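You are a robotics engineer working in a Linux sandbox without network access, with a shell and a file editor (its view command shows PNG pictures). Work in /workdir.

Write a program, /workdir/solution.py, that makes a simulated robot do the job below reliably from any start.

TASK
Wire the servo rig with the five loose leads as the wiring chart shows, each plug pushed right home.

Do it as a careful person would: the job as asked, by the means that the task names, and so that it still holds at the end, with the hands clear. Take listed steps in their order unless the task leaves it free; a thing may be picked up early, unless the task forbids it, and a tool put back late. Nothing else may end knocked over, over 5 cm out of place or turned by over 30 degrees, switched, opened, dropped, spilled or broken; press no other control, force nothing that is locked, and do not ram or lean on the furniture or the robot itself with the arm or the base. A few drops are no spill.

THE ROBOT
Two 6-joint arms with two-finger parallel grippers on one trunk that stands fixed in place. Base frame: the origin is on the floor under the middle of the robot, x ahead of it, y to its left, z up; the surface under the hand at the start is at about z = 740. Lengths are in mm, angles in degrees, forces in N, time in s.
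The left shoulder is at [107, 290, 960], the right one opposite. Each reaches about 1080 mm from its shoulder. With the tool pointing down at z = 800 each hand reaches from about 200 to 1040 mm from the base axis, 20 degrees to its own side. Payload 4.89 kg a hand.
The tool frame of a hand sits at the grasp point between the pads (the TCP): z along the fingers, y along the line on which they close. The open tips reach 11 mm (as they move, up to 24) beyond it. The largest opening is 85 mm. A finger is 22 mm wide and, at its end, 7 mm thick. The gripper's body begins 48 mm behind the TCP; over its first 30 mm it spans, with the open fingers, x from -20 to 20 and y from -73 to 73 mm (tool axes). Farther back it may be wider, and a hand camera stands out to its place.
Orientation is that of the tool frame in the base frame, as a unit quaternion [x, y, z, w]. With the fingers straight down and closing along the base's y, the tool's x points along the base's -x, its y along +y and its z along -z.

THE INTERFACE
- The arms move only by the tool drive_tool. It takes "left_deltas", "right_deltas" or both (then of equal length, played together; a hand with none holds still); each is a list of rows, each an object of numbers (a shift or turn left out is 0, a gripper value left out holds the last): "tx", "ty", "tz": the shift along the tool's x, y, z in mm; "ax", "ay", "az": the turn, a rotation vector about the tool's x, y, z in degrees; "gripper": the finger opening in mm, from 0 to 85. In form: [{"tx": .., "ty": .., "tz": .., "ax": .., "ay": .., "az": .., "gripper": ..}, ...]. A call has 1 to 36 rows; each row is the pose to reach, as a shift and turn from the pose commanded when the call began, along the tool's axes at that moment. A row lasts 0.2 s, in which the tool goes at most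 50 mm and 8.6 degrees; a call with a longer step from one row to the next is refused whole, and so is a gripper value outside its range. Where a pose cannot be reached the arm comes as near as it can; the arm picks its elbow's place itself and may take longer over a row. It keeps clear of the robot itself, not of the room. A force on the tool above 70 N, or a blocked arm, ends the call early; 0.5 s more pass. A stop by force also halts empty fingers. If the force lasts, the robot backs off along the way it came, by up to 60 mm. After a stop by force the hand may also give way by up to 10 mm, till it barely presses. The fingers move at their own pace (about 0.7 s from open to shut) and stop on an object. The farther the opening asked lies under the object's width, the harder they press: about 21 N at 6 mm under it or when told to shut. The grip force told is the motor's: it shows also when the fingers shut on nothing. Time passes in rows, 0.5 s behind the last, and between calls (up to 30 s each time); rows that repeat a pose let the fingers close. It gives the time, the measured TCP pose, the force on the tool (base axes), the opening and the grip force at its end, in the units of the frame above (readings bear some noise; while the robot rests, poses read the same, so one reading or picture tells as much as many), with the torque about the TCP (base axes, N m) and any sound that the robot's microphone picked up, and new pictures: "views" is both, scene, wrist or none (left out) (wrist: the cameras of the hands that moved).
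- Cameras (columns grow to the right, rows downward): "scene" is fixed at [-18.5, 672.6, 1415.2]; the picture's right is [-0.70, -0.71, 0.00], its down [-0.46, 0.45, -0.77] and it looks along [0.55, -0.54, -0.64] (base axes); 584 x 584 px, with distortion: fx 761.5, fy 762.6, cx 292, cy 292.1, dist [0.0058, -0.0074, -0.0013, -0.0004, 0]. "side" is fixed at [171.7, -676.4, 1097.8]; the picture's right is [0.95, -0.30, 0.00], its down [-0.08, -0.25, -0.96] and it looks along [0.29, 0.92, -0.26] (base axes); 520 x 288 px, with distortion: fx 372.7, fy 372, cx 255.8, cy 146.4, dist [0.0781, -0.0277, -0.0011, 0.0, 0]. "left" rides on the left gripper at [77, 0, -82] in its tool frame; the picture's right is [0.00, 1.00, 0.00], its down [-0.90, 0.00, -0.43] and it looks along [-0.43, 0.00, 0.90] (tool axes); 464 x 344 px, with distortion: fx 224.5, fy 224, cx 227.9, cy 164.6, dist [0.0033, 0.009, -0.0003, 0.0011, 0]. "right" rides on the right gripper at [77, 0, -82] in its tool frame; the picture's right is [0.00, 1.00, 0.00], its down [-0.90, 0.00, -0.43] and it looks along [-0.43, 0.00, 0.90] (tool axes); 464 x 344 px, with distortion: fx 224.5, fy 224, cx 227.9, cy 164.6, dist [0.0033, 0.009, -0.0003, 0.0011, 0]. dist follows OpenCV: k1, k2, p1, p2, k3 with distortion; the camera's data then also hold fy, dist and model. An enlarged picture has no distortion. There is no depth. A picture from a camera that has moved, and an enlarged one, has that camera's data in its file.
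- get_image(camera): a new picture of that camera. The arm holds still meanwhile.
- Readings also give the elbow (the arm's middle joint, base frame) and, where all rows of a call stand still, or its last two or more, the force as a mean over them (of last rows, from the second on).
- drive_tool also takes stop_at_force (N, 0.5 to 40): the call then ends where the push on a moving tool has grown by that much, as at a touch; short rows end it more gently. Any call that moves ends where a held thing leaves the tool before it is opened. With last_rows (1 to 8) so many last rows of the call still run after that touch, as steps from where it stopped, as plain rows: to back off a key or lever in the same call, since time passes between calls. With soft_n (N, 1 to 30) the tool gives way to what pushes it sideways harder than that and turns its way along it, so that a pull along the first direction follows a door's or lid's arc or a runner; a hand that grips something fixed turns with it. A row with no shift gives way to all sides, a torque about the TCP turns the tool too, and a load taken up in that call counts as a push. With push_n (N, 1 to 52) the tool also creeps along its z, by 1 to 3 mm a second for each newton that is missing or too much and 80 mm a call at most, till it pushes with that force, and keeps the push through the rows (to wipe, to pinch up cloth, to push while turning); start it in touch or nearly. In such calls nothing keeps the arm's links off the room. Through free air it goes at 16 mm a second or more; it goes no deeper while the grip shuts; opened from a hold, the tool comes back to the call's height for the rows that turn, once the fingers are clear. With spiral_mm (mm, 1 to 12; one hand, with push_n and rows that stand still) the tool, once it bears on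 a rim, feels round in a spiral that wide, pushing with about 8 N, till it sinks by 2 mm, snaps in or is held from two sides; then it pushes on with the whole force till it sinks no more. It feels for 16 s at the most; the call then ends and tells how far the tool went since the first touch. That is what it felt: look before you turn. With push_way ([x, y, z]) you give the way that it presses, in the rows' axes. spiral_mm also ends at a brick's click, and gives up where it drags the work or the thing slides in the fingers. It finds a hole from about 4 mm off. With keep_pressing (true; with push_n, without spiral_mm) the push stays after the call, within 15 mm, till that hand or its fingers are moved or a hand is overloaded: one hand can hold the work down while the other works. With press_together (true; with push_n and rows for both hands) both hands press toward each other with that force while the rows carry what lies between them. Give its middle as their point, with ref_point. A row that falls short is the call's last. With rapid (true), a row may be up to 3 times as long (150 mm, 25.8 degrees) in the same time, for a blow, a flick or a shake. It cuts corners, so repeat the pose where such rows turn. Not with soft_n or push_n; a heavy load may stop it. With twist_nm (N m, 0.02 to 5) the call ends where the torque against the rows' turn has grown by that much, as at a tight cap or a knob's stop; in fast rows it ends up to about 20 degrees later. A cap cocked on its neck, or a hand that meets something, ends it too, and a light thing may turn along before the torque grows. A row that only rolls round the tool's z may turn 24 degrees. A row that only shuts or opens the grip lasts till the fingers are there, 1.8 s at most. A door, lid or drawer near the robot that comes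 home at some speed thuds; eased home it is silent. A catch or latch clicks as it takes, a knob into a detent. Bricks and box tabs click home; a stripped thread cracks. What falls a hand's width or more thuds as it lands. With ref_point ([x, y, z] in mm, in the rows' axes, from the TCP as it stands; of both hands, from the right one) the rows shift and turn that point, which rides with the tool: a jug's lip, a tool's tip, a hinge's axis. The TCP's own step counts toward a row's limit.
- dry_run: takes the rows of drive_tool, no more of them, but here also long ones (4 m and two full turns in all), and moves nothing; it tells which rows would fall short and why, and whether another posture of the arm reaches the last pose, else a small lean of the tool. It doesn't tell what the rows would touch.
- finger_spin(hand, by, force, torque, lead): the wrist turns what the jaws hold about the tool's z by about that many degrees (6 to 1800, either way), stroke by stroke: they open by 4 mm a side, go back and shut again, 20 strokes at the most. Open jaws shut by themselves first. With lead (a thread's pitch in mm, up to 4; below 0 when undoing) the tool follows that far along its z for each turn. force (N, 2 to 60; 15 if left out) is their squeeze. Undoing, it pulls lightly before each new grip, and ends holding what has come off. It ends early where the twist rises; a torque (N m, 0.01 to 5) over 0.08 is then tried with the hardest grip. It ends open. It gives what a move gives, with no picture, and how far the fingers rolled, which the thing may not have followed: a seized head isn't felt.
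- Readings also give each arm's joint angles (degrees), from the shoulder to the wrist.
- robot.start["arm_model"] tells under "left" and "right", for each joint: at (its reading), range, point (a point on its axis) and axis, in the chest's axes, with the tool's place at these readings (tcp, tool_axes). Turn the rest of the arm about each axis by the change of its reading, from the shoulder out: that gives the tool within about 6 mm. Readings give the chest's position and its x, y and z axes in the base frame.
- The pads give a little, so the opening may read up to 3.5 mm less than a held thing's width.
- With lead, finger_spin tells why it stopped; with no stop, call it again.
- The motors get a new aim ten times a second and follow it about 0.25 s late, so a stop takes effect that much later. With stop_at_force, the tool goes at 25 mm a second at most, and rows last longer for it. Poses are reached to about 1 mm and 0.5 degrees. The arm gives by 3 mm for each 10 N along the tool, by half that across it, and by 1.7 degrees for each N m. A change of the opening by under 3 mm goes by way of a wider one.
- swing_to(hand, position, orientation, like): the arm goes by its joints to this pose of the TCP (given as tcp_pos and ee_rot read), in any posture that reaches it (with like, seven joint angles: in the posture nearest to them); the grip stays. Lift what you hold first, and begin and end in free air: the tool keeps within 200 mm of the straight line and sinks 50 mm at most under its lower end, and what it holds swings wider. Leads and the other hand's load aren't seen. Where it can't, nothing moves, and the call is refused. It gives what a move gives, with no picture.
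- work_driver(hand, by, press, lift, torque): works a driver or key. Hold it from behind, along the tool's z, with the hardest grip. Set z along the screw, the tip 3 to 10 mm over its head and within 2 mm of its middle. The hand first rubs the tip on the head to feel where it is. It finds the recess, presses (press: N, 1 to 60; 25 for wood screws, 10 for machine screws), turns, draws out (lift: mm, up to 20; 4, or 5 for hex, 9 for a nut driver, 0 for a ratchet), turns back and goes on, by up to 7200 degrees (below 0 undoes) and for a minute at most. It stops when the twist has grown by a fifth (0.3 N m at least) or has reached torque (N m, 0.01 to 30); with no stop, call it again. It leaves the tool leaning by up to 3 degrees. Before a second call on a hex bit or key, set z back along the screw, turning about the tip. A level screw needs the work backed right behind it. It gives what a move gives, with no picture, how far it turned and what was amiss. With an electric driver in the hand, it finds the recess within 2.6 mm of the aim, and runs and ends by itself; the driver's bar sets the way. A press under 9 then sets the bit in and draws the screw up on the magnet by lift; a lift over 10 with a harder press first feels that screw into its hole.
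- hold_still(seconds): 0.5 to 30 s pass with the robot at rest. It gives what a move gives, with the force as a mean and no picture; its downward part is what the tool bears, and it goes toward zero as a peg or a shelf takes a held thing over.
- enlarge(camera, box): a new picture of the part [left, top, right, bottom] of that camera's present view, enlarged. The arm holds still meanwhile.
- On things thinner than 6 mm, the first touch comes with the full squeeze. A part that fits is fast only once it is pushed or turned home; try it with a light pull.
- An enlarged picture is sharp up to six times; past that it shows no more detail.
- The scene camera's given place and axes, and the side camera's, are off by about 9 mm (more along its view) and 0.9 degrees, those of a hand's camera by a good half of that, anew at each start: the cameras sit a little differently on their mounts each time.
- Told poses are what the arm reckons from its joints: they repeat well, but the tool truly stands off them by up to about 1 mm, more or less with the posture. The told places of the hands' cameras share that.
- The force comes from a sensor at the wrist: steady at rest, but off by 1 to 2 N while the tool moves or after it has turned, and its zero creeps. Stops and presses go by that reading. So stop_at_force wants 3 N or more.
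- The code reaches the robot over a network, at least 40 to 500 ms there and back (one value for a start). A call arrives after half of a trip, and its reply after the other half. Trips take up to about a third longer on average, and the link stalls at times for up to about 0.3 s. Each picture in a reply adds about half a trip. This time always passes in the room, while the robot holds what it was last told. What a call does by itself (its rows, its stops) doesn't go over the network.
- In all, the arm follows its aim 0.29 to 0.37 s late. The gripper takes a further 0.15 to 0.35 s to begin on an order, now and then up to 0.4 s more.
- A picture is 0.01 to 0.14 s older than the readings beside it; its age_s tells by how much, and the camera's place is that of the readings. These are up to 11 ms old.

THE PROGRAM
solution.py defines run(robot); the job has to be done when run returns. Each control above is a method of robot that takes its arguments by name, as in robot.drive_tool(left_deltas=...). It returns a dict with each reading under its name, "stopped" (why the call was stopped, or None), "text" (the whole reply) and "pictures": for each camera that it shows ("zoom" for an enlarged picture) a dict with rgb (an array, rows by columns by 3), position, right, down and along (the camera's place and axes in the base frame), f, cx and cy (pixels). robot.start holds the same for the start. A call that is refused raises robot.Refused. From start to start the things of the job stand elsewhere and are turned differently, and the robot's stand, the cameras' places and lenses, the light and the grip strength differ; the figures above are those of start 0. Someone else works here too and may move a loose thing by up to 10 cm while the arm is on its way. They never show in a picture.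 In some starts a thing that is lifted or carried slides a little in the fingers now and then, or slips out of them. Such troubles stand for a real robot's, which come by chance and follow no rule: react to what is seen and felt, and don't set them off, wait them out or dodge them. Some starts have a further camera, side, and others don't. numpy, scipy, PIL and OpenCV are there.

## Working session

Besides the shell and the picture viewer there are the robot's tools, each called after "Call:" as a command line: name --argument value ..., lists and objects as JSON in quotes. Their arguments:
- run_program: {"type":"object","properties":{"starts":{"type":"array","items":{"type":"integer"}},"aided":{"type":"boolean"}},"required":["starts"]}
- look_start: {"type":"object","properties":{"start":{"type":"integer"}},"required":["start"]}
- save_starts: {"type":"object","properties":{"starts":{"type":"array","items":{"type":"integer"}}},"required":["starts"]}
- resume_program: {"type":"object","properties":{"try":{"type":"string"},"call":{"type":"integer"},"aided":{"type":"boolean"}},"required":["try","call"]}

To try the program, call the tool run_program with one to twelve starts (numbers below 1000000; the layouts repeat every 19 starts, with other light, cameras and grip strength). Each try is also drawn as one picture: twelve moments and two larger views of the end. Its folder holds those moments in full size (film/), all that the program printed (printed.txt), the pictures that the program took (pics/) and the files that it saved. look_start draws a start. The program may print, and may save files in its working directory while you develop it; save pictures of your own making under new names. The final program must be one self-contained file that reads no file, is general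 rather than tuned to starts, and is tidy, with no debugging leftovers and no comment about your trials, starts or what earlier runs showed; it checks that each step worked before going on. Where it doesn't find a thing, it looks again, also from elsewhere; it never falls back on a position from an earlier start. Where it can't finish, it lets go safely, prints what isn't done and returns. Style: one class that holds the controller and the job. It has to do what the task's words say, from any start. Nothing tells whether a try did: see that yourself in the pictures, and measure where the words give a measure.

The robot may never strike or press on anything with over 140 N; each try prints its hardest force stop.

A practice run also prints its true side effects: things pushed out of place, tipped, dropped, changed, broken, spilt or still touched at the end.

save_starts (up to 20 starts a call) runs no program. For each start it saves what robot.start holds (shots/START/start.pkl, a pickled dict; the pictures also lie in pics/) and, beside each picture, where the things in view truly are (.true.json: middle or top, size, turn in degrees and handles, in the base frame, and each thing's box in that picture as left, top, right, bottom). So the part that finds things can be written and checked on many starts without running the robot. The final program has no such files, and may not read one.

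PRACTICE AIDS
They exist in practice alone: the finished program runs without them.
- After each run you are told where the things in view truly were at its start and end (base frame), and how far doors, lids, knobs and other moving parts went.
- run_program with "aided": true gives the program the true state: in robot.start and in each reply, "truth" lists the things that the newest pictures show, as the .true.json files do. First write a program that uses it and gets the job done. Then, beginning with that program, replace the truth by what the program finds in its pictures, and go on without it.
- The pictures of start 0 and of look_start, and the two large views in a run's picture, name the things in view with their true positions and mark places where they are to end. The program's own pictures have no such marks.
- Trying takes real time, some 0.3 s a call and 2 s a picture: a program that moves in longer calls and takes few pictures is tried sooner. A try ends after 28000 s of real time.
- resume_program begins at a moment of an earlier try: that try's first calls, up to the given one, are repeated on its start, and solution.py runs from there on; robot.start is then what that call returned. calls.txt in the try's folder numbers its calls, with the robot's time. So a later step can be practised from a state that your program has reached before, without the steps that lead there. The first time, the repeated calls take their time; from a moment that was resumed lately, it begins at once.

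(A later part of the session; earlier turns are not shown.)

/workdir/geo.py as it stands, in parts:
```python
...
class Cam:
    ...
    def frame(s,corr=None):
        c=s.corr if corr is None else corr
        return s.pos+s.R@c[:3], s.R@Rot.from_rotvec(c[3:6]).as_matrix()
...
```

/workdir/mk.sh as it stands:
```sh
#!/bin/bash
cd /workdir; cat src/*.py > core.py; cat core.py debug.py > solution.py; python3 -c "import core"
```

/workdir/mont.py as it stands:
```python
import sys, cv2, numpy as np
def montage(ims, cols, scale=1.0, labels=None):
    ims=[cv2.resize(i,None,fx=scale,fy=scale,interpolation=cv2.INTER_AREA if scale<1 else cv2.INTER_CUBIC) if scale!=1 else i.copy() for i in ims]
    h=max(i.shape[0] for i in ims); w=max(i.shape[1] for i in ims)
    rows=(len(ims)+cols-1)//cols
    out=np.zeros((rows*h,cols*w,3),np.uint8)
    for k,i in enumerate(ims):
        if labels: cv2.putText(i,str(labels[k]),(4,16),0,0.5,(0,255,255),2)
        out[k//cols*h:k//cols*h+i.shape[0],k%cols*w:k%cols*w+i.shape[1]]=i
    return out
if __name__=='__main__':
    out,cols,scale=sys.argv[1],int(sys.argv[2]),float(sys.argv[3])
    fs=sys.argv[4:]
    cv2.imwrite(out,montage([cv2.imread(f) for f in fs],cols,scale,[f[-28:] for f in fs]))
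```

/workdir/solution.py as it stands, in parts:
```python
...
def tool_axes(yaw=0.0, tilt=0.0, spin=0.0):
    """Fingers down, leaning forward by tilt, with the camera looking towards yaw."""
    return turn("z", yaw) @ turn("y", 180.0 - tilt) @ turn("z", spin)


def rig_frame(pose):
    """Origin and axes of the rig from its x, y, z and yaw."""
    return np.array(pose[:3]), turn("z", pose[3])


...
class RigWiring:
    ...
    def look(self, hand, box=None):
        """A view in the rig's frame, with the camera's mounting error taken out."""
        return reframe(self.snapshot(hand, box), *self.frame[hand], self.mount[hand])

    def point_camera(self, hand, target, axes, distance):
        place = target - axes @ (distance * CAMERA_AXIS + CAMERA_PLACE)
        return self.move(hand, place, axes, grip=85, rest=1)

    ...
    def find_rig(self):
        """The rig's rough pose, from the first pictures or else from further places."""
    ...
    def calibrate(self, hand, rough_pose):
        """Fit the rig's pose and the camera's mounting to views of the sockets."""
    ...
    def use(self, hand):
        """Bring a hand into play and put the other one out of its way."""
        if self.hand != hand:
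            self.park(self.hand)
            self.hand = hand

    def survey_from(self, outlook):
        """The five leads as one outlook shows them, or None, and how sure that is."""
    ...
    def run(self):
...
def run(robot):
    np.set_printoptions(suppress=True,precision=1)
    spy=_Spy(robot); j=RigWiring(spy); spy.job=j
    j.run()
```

View /workdir/v/b.png

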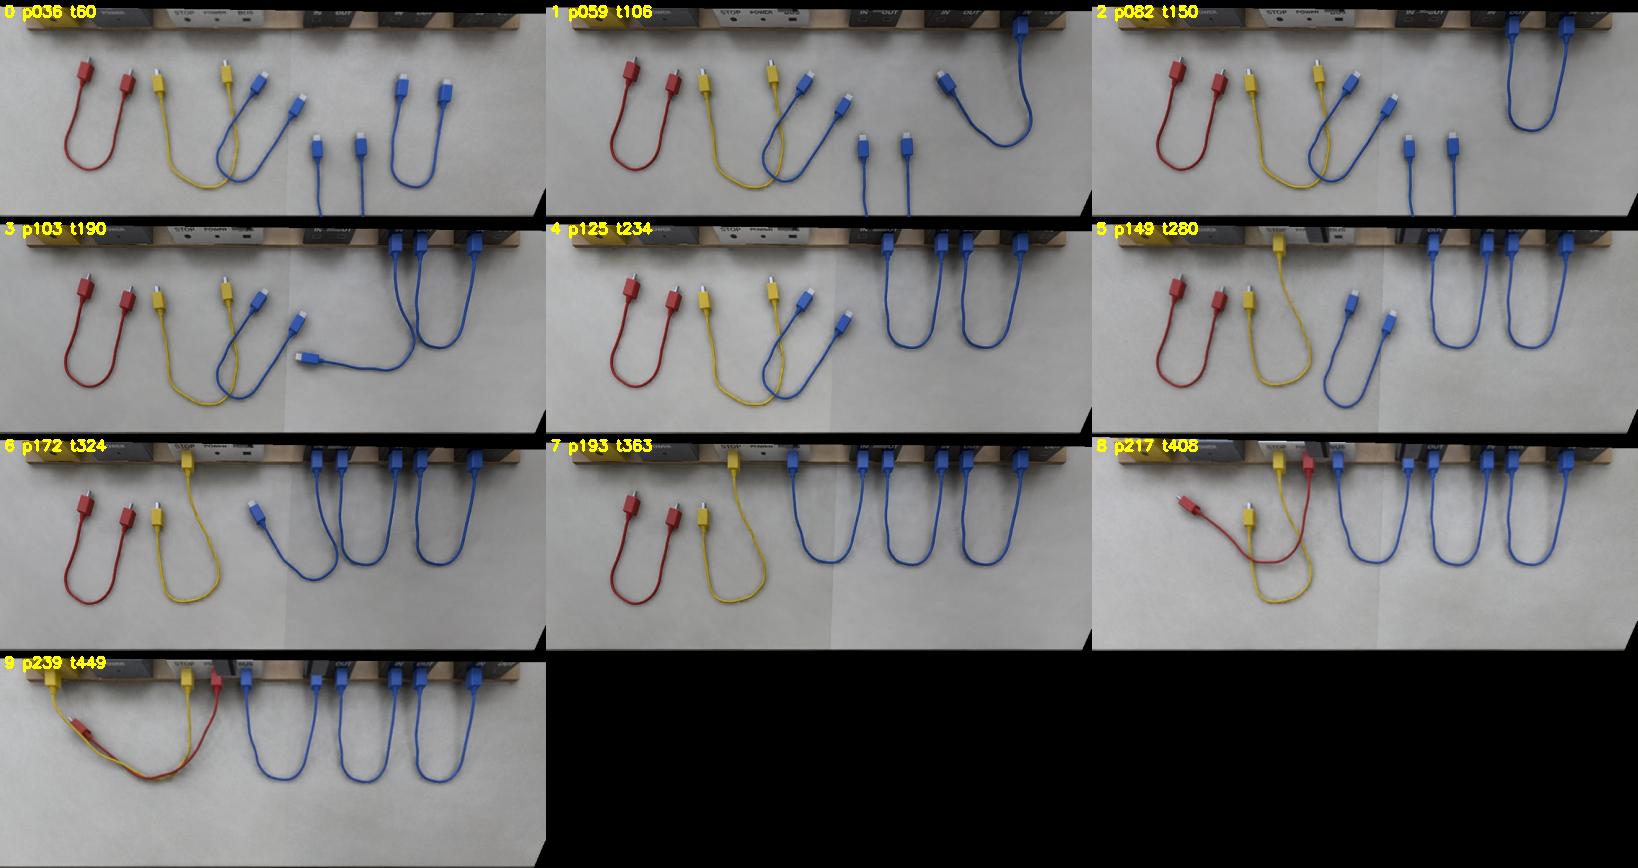

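View /workdir/v/a.png

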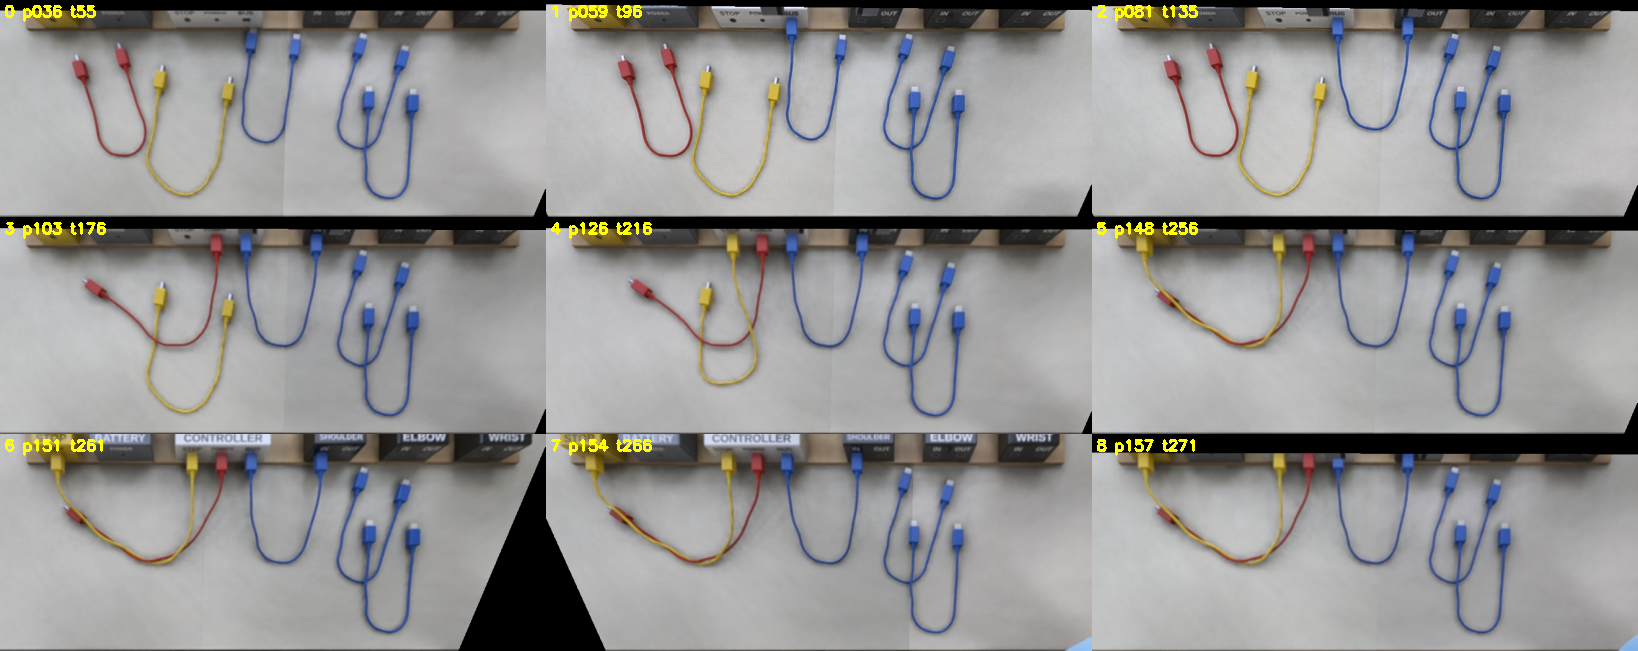

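```bash
cd /workdir && python3 -c "
import cv2
from mont import montage
ims=[cv2.imread(f'shots/{s}/pics/000_scene.png') for s in (0,3,5,8,12,16)]
cv2.imwrite('v/a.png',montage(ims,3,0.9,[0,3,5,8,12,16]))"
```

```text
(no output)
```

View /workdir/v/a.png

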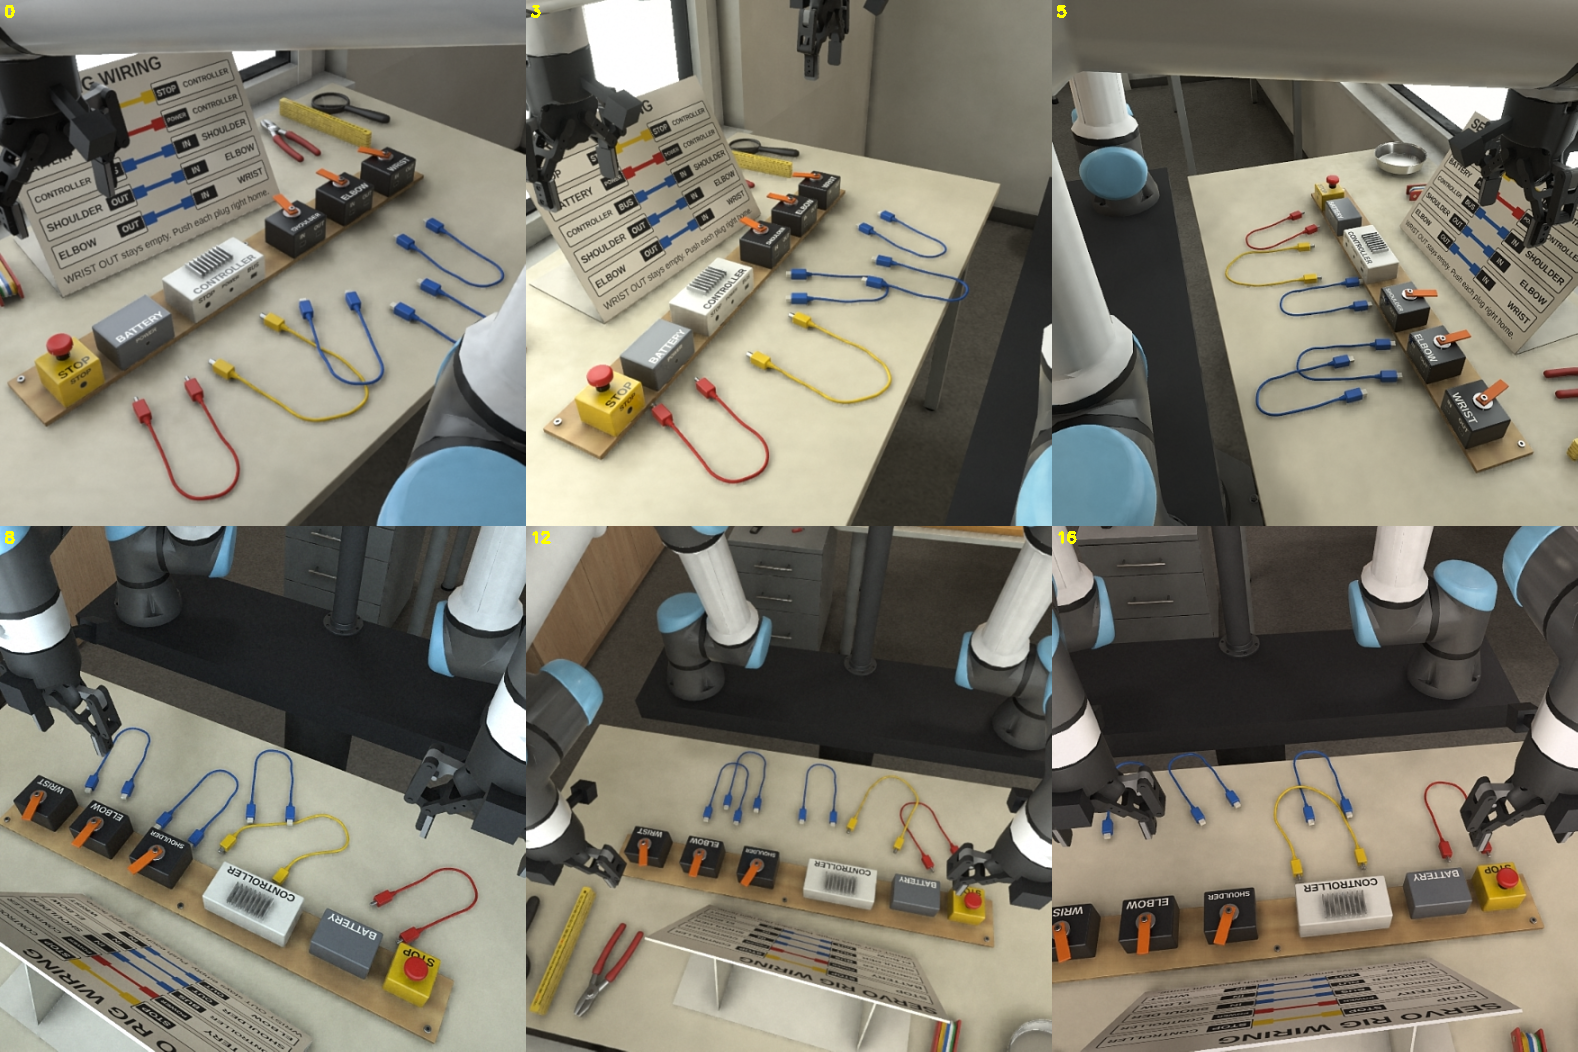

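```bash
cd /workdir && ./mk.sh && cp solution.py sol_batch010.py && python3 - <<'E'
s=open('solution.py').read()
s=s.replace("    j.run()\n",'''    rough=j.find_rig()
    for hand in j.frame: j.frame[hand]=rig_frame(rough)
    j.use('right')
    ok=j.calibrate('right',rough)
    def chart():
        j.point_camera('right',np.array([150.,-20,70]),tool_axes(0,32),480)
        j.look('right',(112,40,352,220))
        j.look('right',(200,120,464,270))
    chart()
    L,su=j.survey_from((-213,0,398))
    print(ok,np.round(rough),round(su))
''')
open('solution.py','w').write(s)
E
```

```text
(no output)
```

Call:
run_program --starts '[0,1,2,3,4,5,6,7,8,9]' --aided true

```text
start 0: the program ran to its end; ended at 35 s after 23 calls; force stops 0; side effects: none; picture: runs/011_start0/film.png
truly, at the start (base frame, mm): yellow lead middle [371.0, 213.0, 743.0]; yellow plug middle [470.0, 282.0, 747.0], turned -82.0 degrees; yellow plug middle [485.0, 173.0, 747.0], turned -83.0 degrees; red lead middle [391.0, 393.0, 743.0]; red plug middle [491.0, 400.0, 747.0], turned -106.0 degrees; red plug middle [471.0, 332.0, 747.0], turned -106.0 degrees; blue lead middle [373.0, 142.0, 745.0]; blue plug middle [469.0, 123.0, 747.0], turned -124.0 degrees; blue plug middle [433.0, 62.0, 747.0], turned -121.0 degrees; blue lead middle [275.0, -11.0, 743.0]; blue plug middle [366.0, 29.0, 747.0], turned -87.0 degrees; blue plug middle [370.0, -41.0, 747.0], turned -87.0 degrees; blue lead middle [366.0, -130.0, 743.0]; blue plug middle [463.0, -106.0, 747.0], turned -97.0 degrees; blue plug middle [455.0, -176.0, 747.0], turned -97.0 degrees; rig stop button middle [598.0, 435.0, 813.0], slid to -0.0 (shut 0.0, open 5.0)
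truly, at the end (base frame, mm): yellow lead middle [371.0, 213.0, 743.0]; yellow plug middle [470.0, 282.0, 747.0], turned -82.0 degrees; yellow plug middle [485.0, 173.0, 747.0], turned -83.0 degrees; red lead middle [391.0, 393.0, 743.0]; red plug middle [491.0, 400.0, 747.0], turned -106.0 degrees; red plug middle [471.0, 332.0, 747.0], turned -106.0 degrees; blue lead middle [373.0, 142.0, 745.0]; blue plug middle [469.0, 123.0, 747.0], turned -124.0 degrees; blue plug middle [433.0, 62.0, 747.0], turned -121.0 degrees; blue lead middle [275.0, -11.0, 743.0]; blue plug middle [366.0, 29.0, 747.0], turned -87.0 degrees; blue plug middle [370.0, -41.0, 747.0], turned -87.0 degrees; blue lead middle [366.0, -130.0, 743.0]; blue plug middle [463.0, -106.0, 747.0], turned -97.0 degrees; blue plug middle [455.0, -176.0, 747.0], turned -97.0 degrees; rig stop button middle [598.0, 435.0, 813.0], slid to -0.0 (shut 0.0, open 5.0)
truly, parts that move: rig stop button slides from 0 (shut) to 5 (open) mm: -0 at the start, -0 to -0 on the way, -0 at the end
True [561.  94. 740.   0.] 61

start 1: the program ran to its end; ended at 33 s after 23 calls; force stops 0; side effects: none; picture: runs/011_start1/film.png
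truly, at the start (base frame, mm): yellow lead middle [323.0, 111.0, 743.0]; yellow plug middle [439.0, 144.0, 747.0], turned -101.0 degrees; yellow plug middle [418.0, 36.0, 747.0], turned -101.0 degrees; red lead middle [277.0, 214.0, 743.0]; red plug middle [360.0, 270.0, 747.0], turned -76.0 degrees; red plug middle [376.0, 202.0, 747.0], turned -76.0 degrees; blue lead middle [279.0, -88.0, 743.0]; blue plug middle [366.0, -39.0, 747.0], turned -78.0 degrees; blue plug middle [375.0, -104.0, 747.0], turned -78.0 degrees; blue lead middle [290.0, -180.0, 743.0]; blue plug middle [389.0, -175.0, 747.0], turned -105.0 degrees; blue plug middle [368.0, -240.0, 747.0], turned -109.0 degrees; blue lead middle [392.0, -258.0, 743.0]; blue plug middle [477.0, -197.0, 747.0], turned -105.0 degrees; blue plug middle [459.0, -265.0, 747.0], turned -105.0 degrees; rig stop button middle [548.0, 285.0, 813.0], slid to -0.0 (shut 0.0, open 5.0)
truly, at the end (base frame, mm): yellow lead middle [323.0, 111.0, 743.0]; yellow plug middle [439.0, 144.0, 747.0], turned -101.0 degrees; yellow plug middle [418.0, 36.0, 747.0], turned -101.0 degrees; red lead middle [277.0, 214.0, 743.0]; red plug middle [360.0, 270.0, 747.0], turned -76.0 degrees; red plug middle [376.0, 202.0, 747.0], turned -76.0 degrees; blue lead middle [279.0, -88.0, 743.0]; blue plug middle [366.0, -39.0, 747.0], turned -78.0 degrees; blue plug middle [375.0, -104.0, 747.0], turned -78.0 degrees; blue lead middle [290.0, -180.0, 743.0]; blue plug middle [389.0, -175.0, 747.0], turned -105.0 degrees; blue plug middle [368.0, -240.0, 747.0], turned -109.0 degrees; blue lead middle [392.0, -258.0, 743.0]; blue plug middle [477.0, -197.0, 747.0], turned -105.0 degrees; blue plug middle [459.0, -265.0, 747.0],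 turned -105.0 degrees; rig stop button middle [548.0, 285.0, 813.0], slid to -0.0 (shut 0.0, open 5.0)
truly, parts that move: rig stop button slides from 0 (shut) to 5 (open) mm: -0 at the start, -0 to -0 on the way, -0 at the end
True [516. -48. 740.  -0.] 32

start 2: the program ran to its end; ended at 32 s after 23 calls; force stops 0; side effects: none; picture: runs/011_start2/film.png
truly, at the start (base frame, mm): yellow lead middle [456.0, 338.0, 743.0]; yellow plug middle [572.0, 370.0, 747.0], turned -102.0 degrees; yellow plug middle [550.0, 262.0, 747.0], turned -102.0 degrees; red lead middle [408.0, 384.0, 744.0]; red plug middle [496.0, 432.0, 747.0], turned -82.0 degrees; red plug middle [505.0, 363.0, 747.0], turned -81.0 degrees; blue lead middle [475.0, 139.0, 743.0]; blue plug middle [574.0, 148.0, 747.0], turned -105.0 degrees; blue plug middle [556.0, 81.0, 747.0], turned -105.0 degrees; blue lead middle [427.0, -69.0, 743.0]; blue plug middle [512.0, -18.0, 747.0], turned -80.0 degrees; blue plug middle [524.0, -87.0, 747.0], turned -80.0 degrees; blue lead middle [490.0, -83.0, 744.0]; blue plug middle [578.0, -36.0, 747.0], turned -82.0 degrees; blue plug middle [586.0, -105.0, 747.0], turned -82.0 degrees; rig stop button middle [648.0, 435.0, 813.0], slid to -0.0 (shut 0.0, open 5.0)
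truly, at the end (base frame, mm): yellow lead middle [456.0, 338.0, 743.0]; yellow plug middle [572.0, 370.0, 747.0], turned -102.0 degrees; yellow plug middle [550.0, 262.0, 747.0], turned -102.0 degrees; red lead middle [408.0, 384.0, 744.0]; red plug middle [496.0, 432.0, 747.0], turned -82.0 degrees; red plug middle [505.0, 363.0, 747.0], turned -81.0 degrees; blue lead middle [475.0, 139.0, 743.0]; blue plug middle [574.0, 148.0, 747.0], turned -105.0 degrees; blue plug middle [556.0, 81.0, 747.0], turned -105.0 degrees; blue lead middle [427.0, -69.0, 743.0]; blue plug middle [512.0, -18.0, 747.0], turned -80.0 degrees; blue plug middle [524.0, -87.0, 747.0], turned -80.0 degrees; blue lead middle [490.0, -83.0, 744.0]; blue plug middle [578.0, -36.0, 747.0], turned -82.0 degrees; blue plug middle [586.0, -105.0, 747.0], turned -82.0 degrees; rig stop button middle [648.0, 435.0, 813.0], slid to -0.0 (shut 0.0, open 5.0)
truly, parts that move: rig stop button slides from 0 (shut) to 5 (open) mm: -0 at the start, -0 to -0 on the way, -0 at the end
True [610.  99. 740.   1.] 62

start 3: the program ran to its end; ended at 26 s after 23 calls; force stops 0; side effects: none; picture: runs/011_start3/film.png
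truly, at the start (base frame, mm): yellow lead middle [354.0, 120.0, 743.0]; yellow plug middle [468.0, 160.0, 747.0], turned -98.0 degrees; yellow plug middle [453.0, 51.0, 747.0], turned -98.0 degrees; red lead middle [433.0, 308.0, 743.0]; red plug middle [533.0, 307.0, 747.0], turned -110.0 degrees; red plug middle [509.0, 242.0, 747.0], turned -110.0 degrees; blue lead middle [413.0, -70.0, 743.0]; blue plug middle [481.0, 3.0, 747.0], turned -63.0 degrees; blue plug middle [512.0, -60.0, 747.0], turned -63.0 degrees; blue lead middle [295.0, -141.0, 743.0]; blue plug middle [384.0, -97.0, 747.0], turned -85.0 degrees; blue plug middle [391.0, -167.0, 747.0], turned -85.0 degrees; blue lead middle [361.0, -263.0, 743.0]; blue plug middle [461.0, -259.0, 747.0], turned -108.0 degrees; blue plug middle [439.0, -326.0, 747.0], turned -108.0 degrees; rig stop button middle [598.0, 335.0, 813.0], slid to -0.0 (shut 0.0, open 5.0)
truly, at the end (base frame, mm): yellow lead middle [354.0, 120.0, 743.0]; yellow plug middle [468.0, 160.0, 747.0], turned -98.0 degrees; yellow plug middle [453.0, 51.0, 747.0], turned -98.0 degrees; red lead middle [433.0, 308.0, 743.0]; red plug middle [533.0, 307.0, 747.0], turned -110.0 degrees; red plug middle [509.0, 242.0, 747.0], turned -110.0 degrees; blue lead middle [413.0, -70.0, 743.0]; blue plug middle [481.0, 3.0, 747.0], turned -63.0 degrees; blue plug middle [512.0, -60.0, 747.0], turned -63.0 degrees; blue lead middle [295.0, -141.0, 743.0]; blue plug middle [384.0, -97.0, 747.0], turned -85.0 degrees; blue plug middle [391.0, -167.0, 747.0], turned -85.0 degrees; blue lead middle [361.0, -263.0, 743.0]; blue plug middle [461.0, -259.0, 747.0], turned -108.0 degrees; blue plug middle [439.0, -326.0, 747.0], turned -108.0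 degrees; rig stop button middle [598.0, 335.0, 813.0], slid to -0.0 (shut 0.0, open 5.0)
truly, parts that move: rig stop button slides from 0 (shut) to 5 (open) mm: -0 at the start, -0 to -0 on the way, -0 at the end
True [558.  -0. 740.  -1.] 65

start 4: the program ran to its end; ended at 28 s after 23 calls; force stops 0; side effects: none; picture: runs/011_start4/film.png
truly, at the start (base frame, mm): yellow lead middle [295.0, 164.0, 743.0]; yellow plug middle [415.0, 150.0, 747.0], turned -124.0 degrees; yellow plug middle [354.0, 58.0, 747.0], turned -124.0 degrees; red lead middle [267.0, 296.0, 743.0]; red plug middle [362.0, 327.0, 747.0], turned -92.0 degrees; red plug middle [360.0, 258.0, 747.0], turned -92.0 degrees; blue lead middle [356.0, -36.0, 743.0]; blue plug middle [451.0, -6.0, 747.0], turned -93.0 degrees; blue plug middle [447.0, -76.0, 747.0], turned -93.0 degrees; blue lead middle [370.0, -168.0, 743.0]; blue plug middle [459.0, -124.0, 747.0], turned -84.0 degrees; blue plug middle [466.0, -193.0, 747.0], turned -84.0 degrees; blue lead middle [282.0, -298.0, 743.0]; blue plug middle [352.0, -227.0, 747.0], turned -65.0 degrees; blue plug middle [382.0, -291.0, 747.0], turned -65.0 degrees; rig stop button middle [548.0, 335.0, 813.0], slid to -0.0 (shut 0.0, open 5.0)
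truly, at the end (base frame, mm): yellow lead middle [295.0, 164.0, 743.0]; yellow plug middle [415.0, 150.0, 747.0], turned -124.0 degrees; yellow plug middle [354.0, 58.0, 747.0], turned -124.0 degrees; red lead middle [267.0, 296.0, 743.0]; red plug middle [362.0, 327.0, 747.0], turned -92.0 degrees; red plug middle [360.0, 258.0, 747.0], turned -92.0 degrees; blue lead middle [356.0, -36.0, 743.0]; blue plug middle [451.0, -6.0, 747.0], turned -93.0 degrees; blue plug middle [447.0, -76.0, 747.0], turned -93.0 degrees; blue lead middle [370.0, -168.0, 743.0]; blue plug middle [459.0, -124.0, 747.0], turned -84.0 degrees; blue plug middle [466.0, -193.0, 747.0], turned -84.0 degrees; blue lead middle [282.0, -298.0, 743.0]; blue plug middle [352.0, -227.0, 747.0], turned -65.0 degrees; blue plug middle [382.0, -291.0, 747.0], turned -65.0 degrees; rig stop button middle [548.0, 335.0, 813.0], slid to -0.0 (shut 0.0, open 5.0)
truly, parts that move: rig stop button slides from 0 (shut) to 5 (open) mm: -0 at the start, -0 to -0 on the way, -0 at the end
True [512.  -0. 740.   1.] 64

start 5: the program ran to its end; ended at 32 s after 23 calls; force stops 0; side effects: none; picture: runs/011_start5/film.png
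truly, at the start (base frame, mm): yellow lead middle [312.0, 143.0, 743.0]; yellow plug middle [427.0, 179.0, 747.0], turned -100.0 degrees; yellow plug middle [408.0, 70.0, 747.0], turned -100.0 degrees; red lead middle [363.0, 248.0, 743.0]; red plug middle [444.0, 307.0, 747.0], turned -74.0 degrees; red plug middle [463.0, 239.0, 747.0], turned -74.0 degrees; blue lead middle [390.0, 12.0, 743.0]; blue plug middle [487.0, 34.0, 747.0], turned -98.0 degrees; blue plug middle [477.0, -36.0, 747.0], turned -98.0 degrees; blue lead middle [379.0, -147.0, 743.0]; blue plug middle [478.0, -139.0, 747.0], turned -106.0 degrees; blue plug middle [459.0, -206.0, 747.0], turned -106.0 degrees; blue lead middle [299.0, -186.0, 744.0]; blue plug middle [394.0, -153.0, 747.0], turned -92.0 degrees; blue plug middle [389.0, -224.0, 747.0], turned -91.0 degrees; rig stop button middle [548.0, 335.0, 813.0], slid to -0.0 (shut 0.0, open 5.0)
truly, at the end (base frame, mm): yellow lead middle [312.0, 143.0, 743.0]; yellow plug middle [427.0, 179.0, 747.0], turned -100.0 degrees; yellow plug middle [408.0, 70.0, 747.0], turned -100.0 degrees; red lead middle [363.0, 248.0, 743.0]; red plug middle [444.0, 307.0, 747.0], turned -74.0 degrees; red plug middle [463.0, 239.0, 747.0], turned -74.0 degrees; blue lead middle [390.0, 12.0, 743.0]; blue plug middle [487.0, 34.0, 747.0], turned -98.0 degrees; blue plug middle [477.0, -36.0, 747.0], turned -98.0 degrees; blue lead middle [379.0, -147.0, 743.0]; blue plug middle [478.0, -139.0, 747.0], turned -106.0 degrees; blue plug middle [459.0, -206.0, 747.0], turned -106.0 degrees; blue lead middle [299.0, -186.0, 744.0]; blue plug middle [394.0, -153.0, 747.0], turned -92.0 degrees; blue plug middle [389.0, -224.0, 747.0], turned -91.0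 degrees; rig stop button middle [548.0, 335.0, 813.0], slid to -0.0 (shut 0.0, open 5.0)
truly, parts that move: rig stop button slides from 0 (shut) to 5 (open) mm: -0 at the start, -0 to -0 on the way, -0 at the end
True [510.  -3. 740.  -0.] 65

start 6: the program ran to its end; ended at 25 s after 23 calls; force stops 0; side effects: none; picture: runs/011_start6/film.png
truly, at the start (base frame, mm): yellow lead middle [462.0, 197.0, 743.0]; yellow plug middle [576.0, 239.0, 747.0], turned -97.0 degrees; yellow plug middle [563.0, 130.0, 747.0], turned -97.0 degrees; red lead middle [428.0, 397.0, 743.0]; red plug middle [526.0, 379.0, 747.0], turned -121.0 degrees; red plug middle [490.0, 318.0, 747.0], turned -121.0 degrees; blue lead middle [446.0, 39.0, 743.0]; blue plug middle [538.0, 77.0, 747.0], turned -88.0 degrees; blue plug middle [540.0, 7.0, 747.0], turned -88.0 degrees; blue lead middle [385.0, -53.0, 743.0]; blue plug middle [481.0, -78.0, 747.0], turned -126.0 degrees; blue plug middle [441.0, -135.0, 747.0], turned -126.0 degrees; blue lead middle [449.0, -269.0, 743.0]; blue plug middle [539.0, -227.0, 747.0], turned -85.0 degrees; blue plug middle [545.0, -296.0, 747.0], turned -85.0 degrees; rig stop button middle [648.0, 385.0, 813.0], slid to -0.0 (shut 0.0, open 5.0)
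truly, at the end (base frame, mm): yellow lead middle [462.0, 197.0, 743.0]; yellow plug middle [576.0, 239.0, 747.0], turned -97.0 degrees; yellow plug middle [563.0, 130.0, 747.0], turned -97.0 degrees; red lead middle [428.0, 397.0, 743.0]; red plug middle [526.0, 379.0, 747.0], turned -121.0 degrees; red plug middle [490.0, 318.0, 747.0], turned -121.0 degrees; blue lead middle [446.0, 39.0, 743.0]; blue plug middle [538.0, 77.0, 747.0], turned -88.0 degrees; blue plug middle [540.0, 7.0, 747.0], turned -88.0 degrees; blue lead middle [385.0, -53.0, 743.0]; blue plug middle [481.0, -78.0, 747.0], turned -126.0 degrees; blue plug middle [441.0, -135.0, 747.0], turned -126.0 degrees; blue lead middle [449.0, -269.0, 743.0]; blue plug middle [539.0, -227.0, 747.0], turned -85.0 degrees; blue plug middle [545.0, -296.0, 747.0], turned -85.0 degrees; rig stop button middle [648.0, 385.0, 813.0], slid to -0.0 (shut 0.0, open 5.0)
truly, parts that move: rig stop button slides from 0 (shut) to 5 (open) mm: -0 at the start, -0 to -0 on the way, -0 at the end
True [612.  51. 740.   0.] 65

start 7: the program ran to its end; ended at 36 s after 23 calls; force stops 0; side effects: none; picture: runs/011_start7/film.png
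truly, at the start (base frame, mm): yellow lead middle [397.0, 89.0, 743.0]; yellow plug middle [455.0, 195.0, 747.0], turned -56.0 degrees; yellow plug middle [517.0, 104.0, 747.0], turned -56.0 degrees; red lead middle [405.0, 351.0, 743.0]; red plug middle [505.0, 349.0, 747.0], turned -111.0 degrees; red plug middle [480.0, 284.0, 747.0], turned -111.0 degrees; blue lead middle [479.0, 9.0, 743.0]; blue plug middle [573.0, 43.0, 747.0], turned -91.0 degrees; blue plug middle [572.0, -27.0, 747.0], turned -91.0 degrees; blue lead middle [364.0, -177.0, 743.0]; blue plug middle [422.0, -97.0, 747.0], turned -57.0 degrees; blue plug middle [461.0, -156.0, 747.0], turned -57.0 degrees; blue lead middle [456.0, -304.0, 743.0]; blue plug middle [554.0, -288.0, 747.0], turned -101.0 degrees; blue plug middle [540.0, -357.0, 747.0], turned -101.0 degrees; rig stop button middle [648.0, 335.0, 813.0], slid to -0.0 (shut 0.0, open 5.0)
truly, at the end (base frame, mm): yellow lead middle [397.0, 89.0, 743.0]; yellow plug middle [455.0, 195.0, 747.0], turned -56.0 degrees; yellow plug middle [517.0, 104.0, 747.0], turned -56.0 degrees; red lead middle [405.0, 351.0, 743.0]; red plug middle [505.0, 349.0, 747.0], turned -111.0 degrees; red plug middle [480.0, 284.0, 747.0], turned -111.0 degrees; blue lead middle [479.0, 9.0, 743.0]; blue plug middle [573.0, 43.0, 747.0], turned -91.0 degrees; blue plug middle [572.0, -27.0, 747.0], turned -91.0 degrees; blue lead middle [364.0, -177.0, 743.0]; blue plug middle [422.0, -97.0, 747.0], turned -57.0 degrees; blue plug middle [461.0, -156.0, 747.0], turned -57.0 degrees; blue lead middle [456.0, -304.0, 743.0]; blue plug middle [554.0, -288.0, 747.0], turned -101.0 degrees; blue plug middle [540.0, -357.0, 747.0], turned -101.0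 degrees; rig stop button middle [648.0, 335.0, 813.0], slid to -0.0 (shut 0.0, open 5.0)
truly, parts that move: rig stop button slides from 0 (shut) to 5 (open) mm: -0 at the start, -0 to -0 on the way, -0 at the end
True [605.  -1. 740.   0.] 63

start 8: the program ran to its end; ended at 28 s after 23 calls; force stops 0; side effects: none; picture: runs/011_start8/film.png
truly, at the start (base frame, mm): yellow lead middle [427.0, 145.0, 743.0]; yellow plug middle [524.0, 146.0, 747.0], turned -99.0 degrees; yellow plug middle [506.0, 38.0, 747.0], turned -99.0 degrees; red lead middle [428.0, 392.0, 743.0]; red plug middle [524.0, 365.0, 747.0], turned -126.0 degrees; red plug middle [483.0, 309.0, 747.0], turned -126.0 degrees; blue lead middle [331.0, 36.0, 743.0]; blue plug middle [402.0, 106.0, 747.0], turned -66.0 degrees; blue plug middle [430.0, 42.0, 747.0], turned -66.0 degrees; blue lead middle [426.0, -43.0, 743.0]; blue plug middle [522.0, -16.0, 747.0], turned -95.0 degrees; blue plug middle [516.0, -86.0, 747.0], turned -95.0 degrees; blue lead middle [408.0, -243.0, 743.0]; blue plug middle [488.0, -184.0, 747.0], turned -74.0 degrees; blue plug middle [507.0, -251.0, 747.0], turned -74.0 degrees; rig stop button middle [598.0, 385.0, 813.0], slid to -0.0 (shut 0.0, open 5.0)
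truly, at the end (base frame, mm): yellow lead middle [427.0, 145.0, 743.0]; yellow plug middle [524.0, 146.0, 747.0], turned -99.0 degrees; yellow plug middle [506.0, 38.0, 747.0], turned -99.0 degrees; red lead middle [428.0, 392.0, 743.0]; red plug middle [524.0, 365.0, 747.0], turned -126.0 degrees; red plug middle [483.0, 309.0, 747.0], turned -126.0 degrees; blue lead middle [331.0, 36.0, 743.0]; blue plug middle [402.0, 106.0, 747.0], turned -66.0 degrees; blue plug middle [430.0, 42.0, 747.0], turned -66.0 degrees; blue lead middle [426.0, -43.0, 743.0]; blue plug middle [522.0, -16.0, 747.0], turned -95.0 degrees; blue plug middle [516.0, -86.0, 747.0], turned -95.0 degrees; blue lead middle [408.0, -243.0, 743.0]; blue plug middle [488.0, -184.0, 747.0], turned -74.0 degrees; blue plug middle [507.0, -251.0, 747.0], turned -74.0 degrees; rig stop button middle [598.0, 385.0, 813.0], slid to -0.0 (shut 0.0, open 5.0)
truly, parts that move: rig stop button slides from 0 (shut) to 5 (open) mm: -0 at the start, -0 to -0 on the way, -0 at the end
True [560.  46. 740.  -0.] 58

start 9: the program ran to its end; ended at 36 s after 23 calls; force stops 0; side effects: none; picture: runs/011_start9/film.png
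truly, at the start (base frame, mm): yellow lead middle [353.0, 166.0, 743.0]; yellow plug middle [463.0, 224.0, 747.0], turned -89.0 degrees; yellow plug middle [458.0, 114.0, 747.0], turned -86.0 degrees; red lead middle [371.0, 315.0, 743.0]; red plug middle [446.0, 381.0, 747.0], turned -69.0 degrees; red plug middle [471.0, 315.0, 747.0], turned -69.0 degrees; blue lead middle [339.0, 94.0, 745.0]; blue plug middle [421.0, 59.0, 747.0], turned -138.0 degrees; blue plug middle [400.0, 11.0, 747.0], turned -129.0 degrees; blue lead middle [302.0, -74.0, 743.0]; blue plug middle [401.0, -80.0, 747.0], turned -114.0 degrees; blue plug middle [372.0, -144.0, 747.0], turned -114.0 degrees; blue lead middle [307.0, -209.0, 743.0]; blue plug middle [405.0, -230.0, 747.0], turned -123.0 degrees; blue plug middle [366.0, -289.0, 747.0], turned -123.0 degrees; rig stop button middle [548.0, 385.0, 813.0], slid to -0.0 (shut 0.0, open 5.0)
truly, at the end (base frame, mm): yellow lead middle [353.0, 166.0, 743.0]; yellow plug middle [463.0, 224.0, 747.0], turned -89.0 degrees; yellow plug middle [458.0, 114.0, 747.0], turned -86.0 degrees; red lead middle [371.0, 315.0, 743.0]; red plug middle [446.0, 381.0, 747.0], turned -69.0 degrees; red plug middle [471.0, 315.0, 747.0], turned -69.0 degrees; blue lead middle [339.0, 94.0, 745.0]; blue plug middle [421.0, 59.0, 747.0], turned -138.0 degrees; blue plug middle [400.0, 11.0, 747.0], turned -129.0 degrees; blue lead middle [302.0, -74.0, 743.0]; blue plug middle [401.0, -80.0, 747.0], turned -114.0 degrees; blue plug middle [372.0, -144.0, 747.0], turned -114.0 degrees; blue lead middle [307.0, -209.0, 743.0]; blue plug middle [405.0, -230.0, 747.0], turned -123.0 degrees; blue plug middle [366.0, -289.0, 747.0], turned -123.0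 degrees; rig stop button middle [548.0, 385.0, 813.0], slid to -0.0 (shut 0.0, open 5.0)
truly, parts that move: rig stop button slides from 0 (shut) to 5 (open) mm: -0 at the start, -0 to -0 on the way, -0 at the end
True [510.  50. 740.  -0.] 62
```

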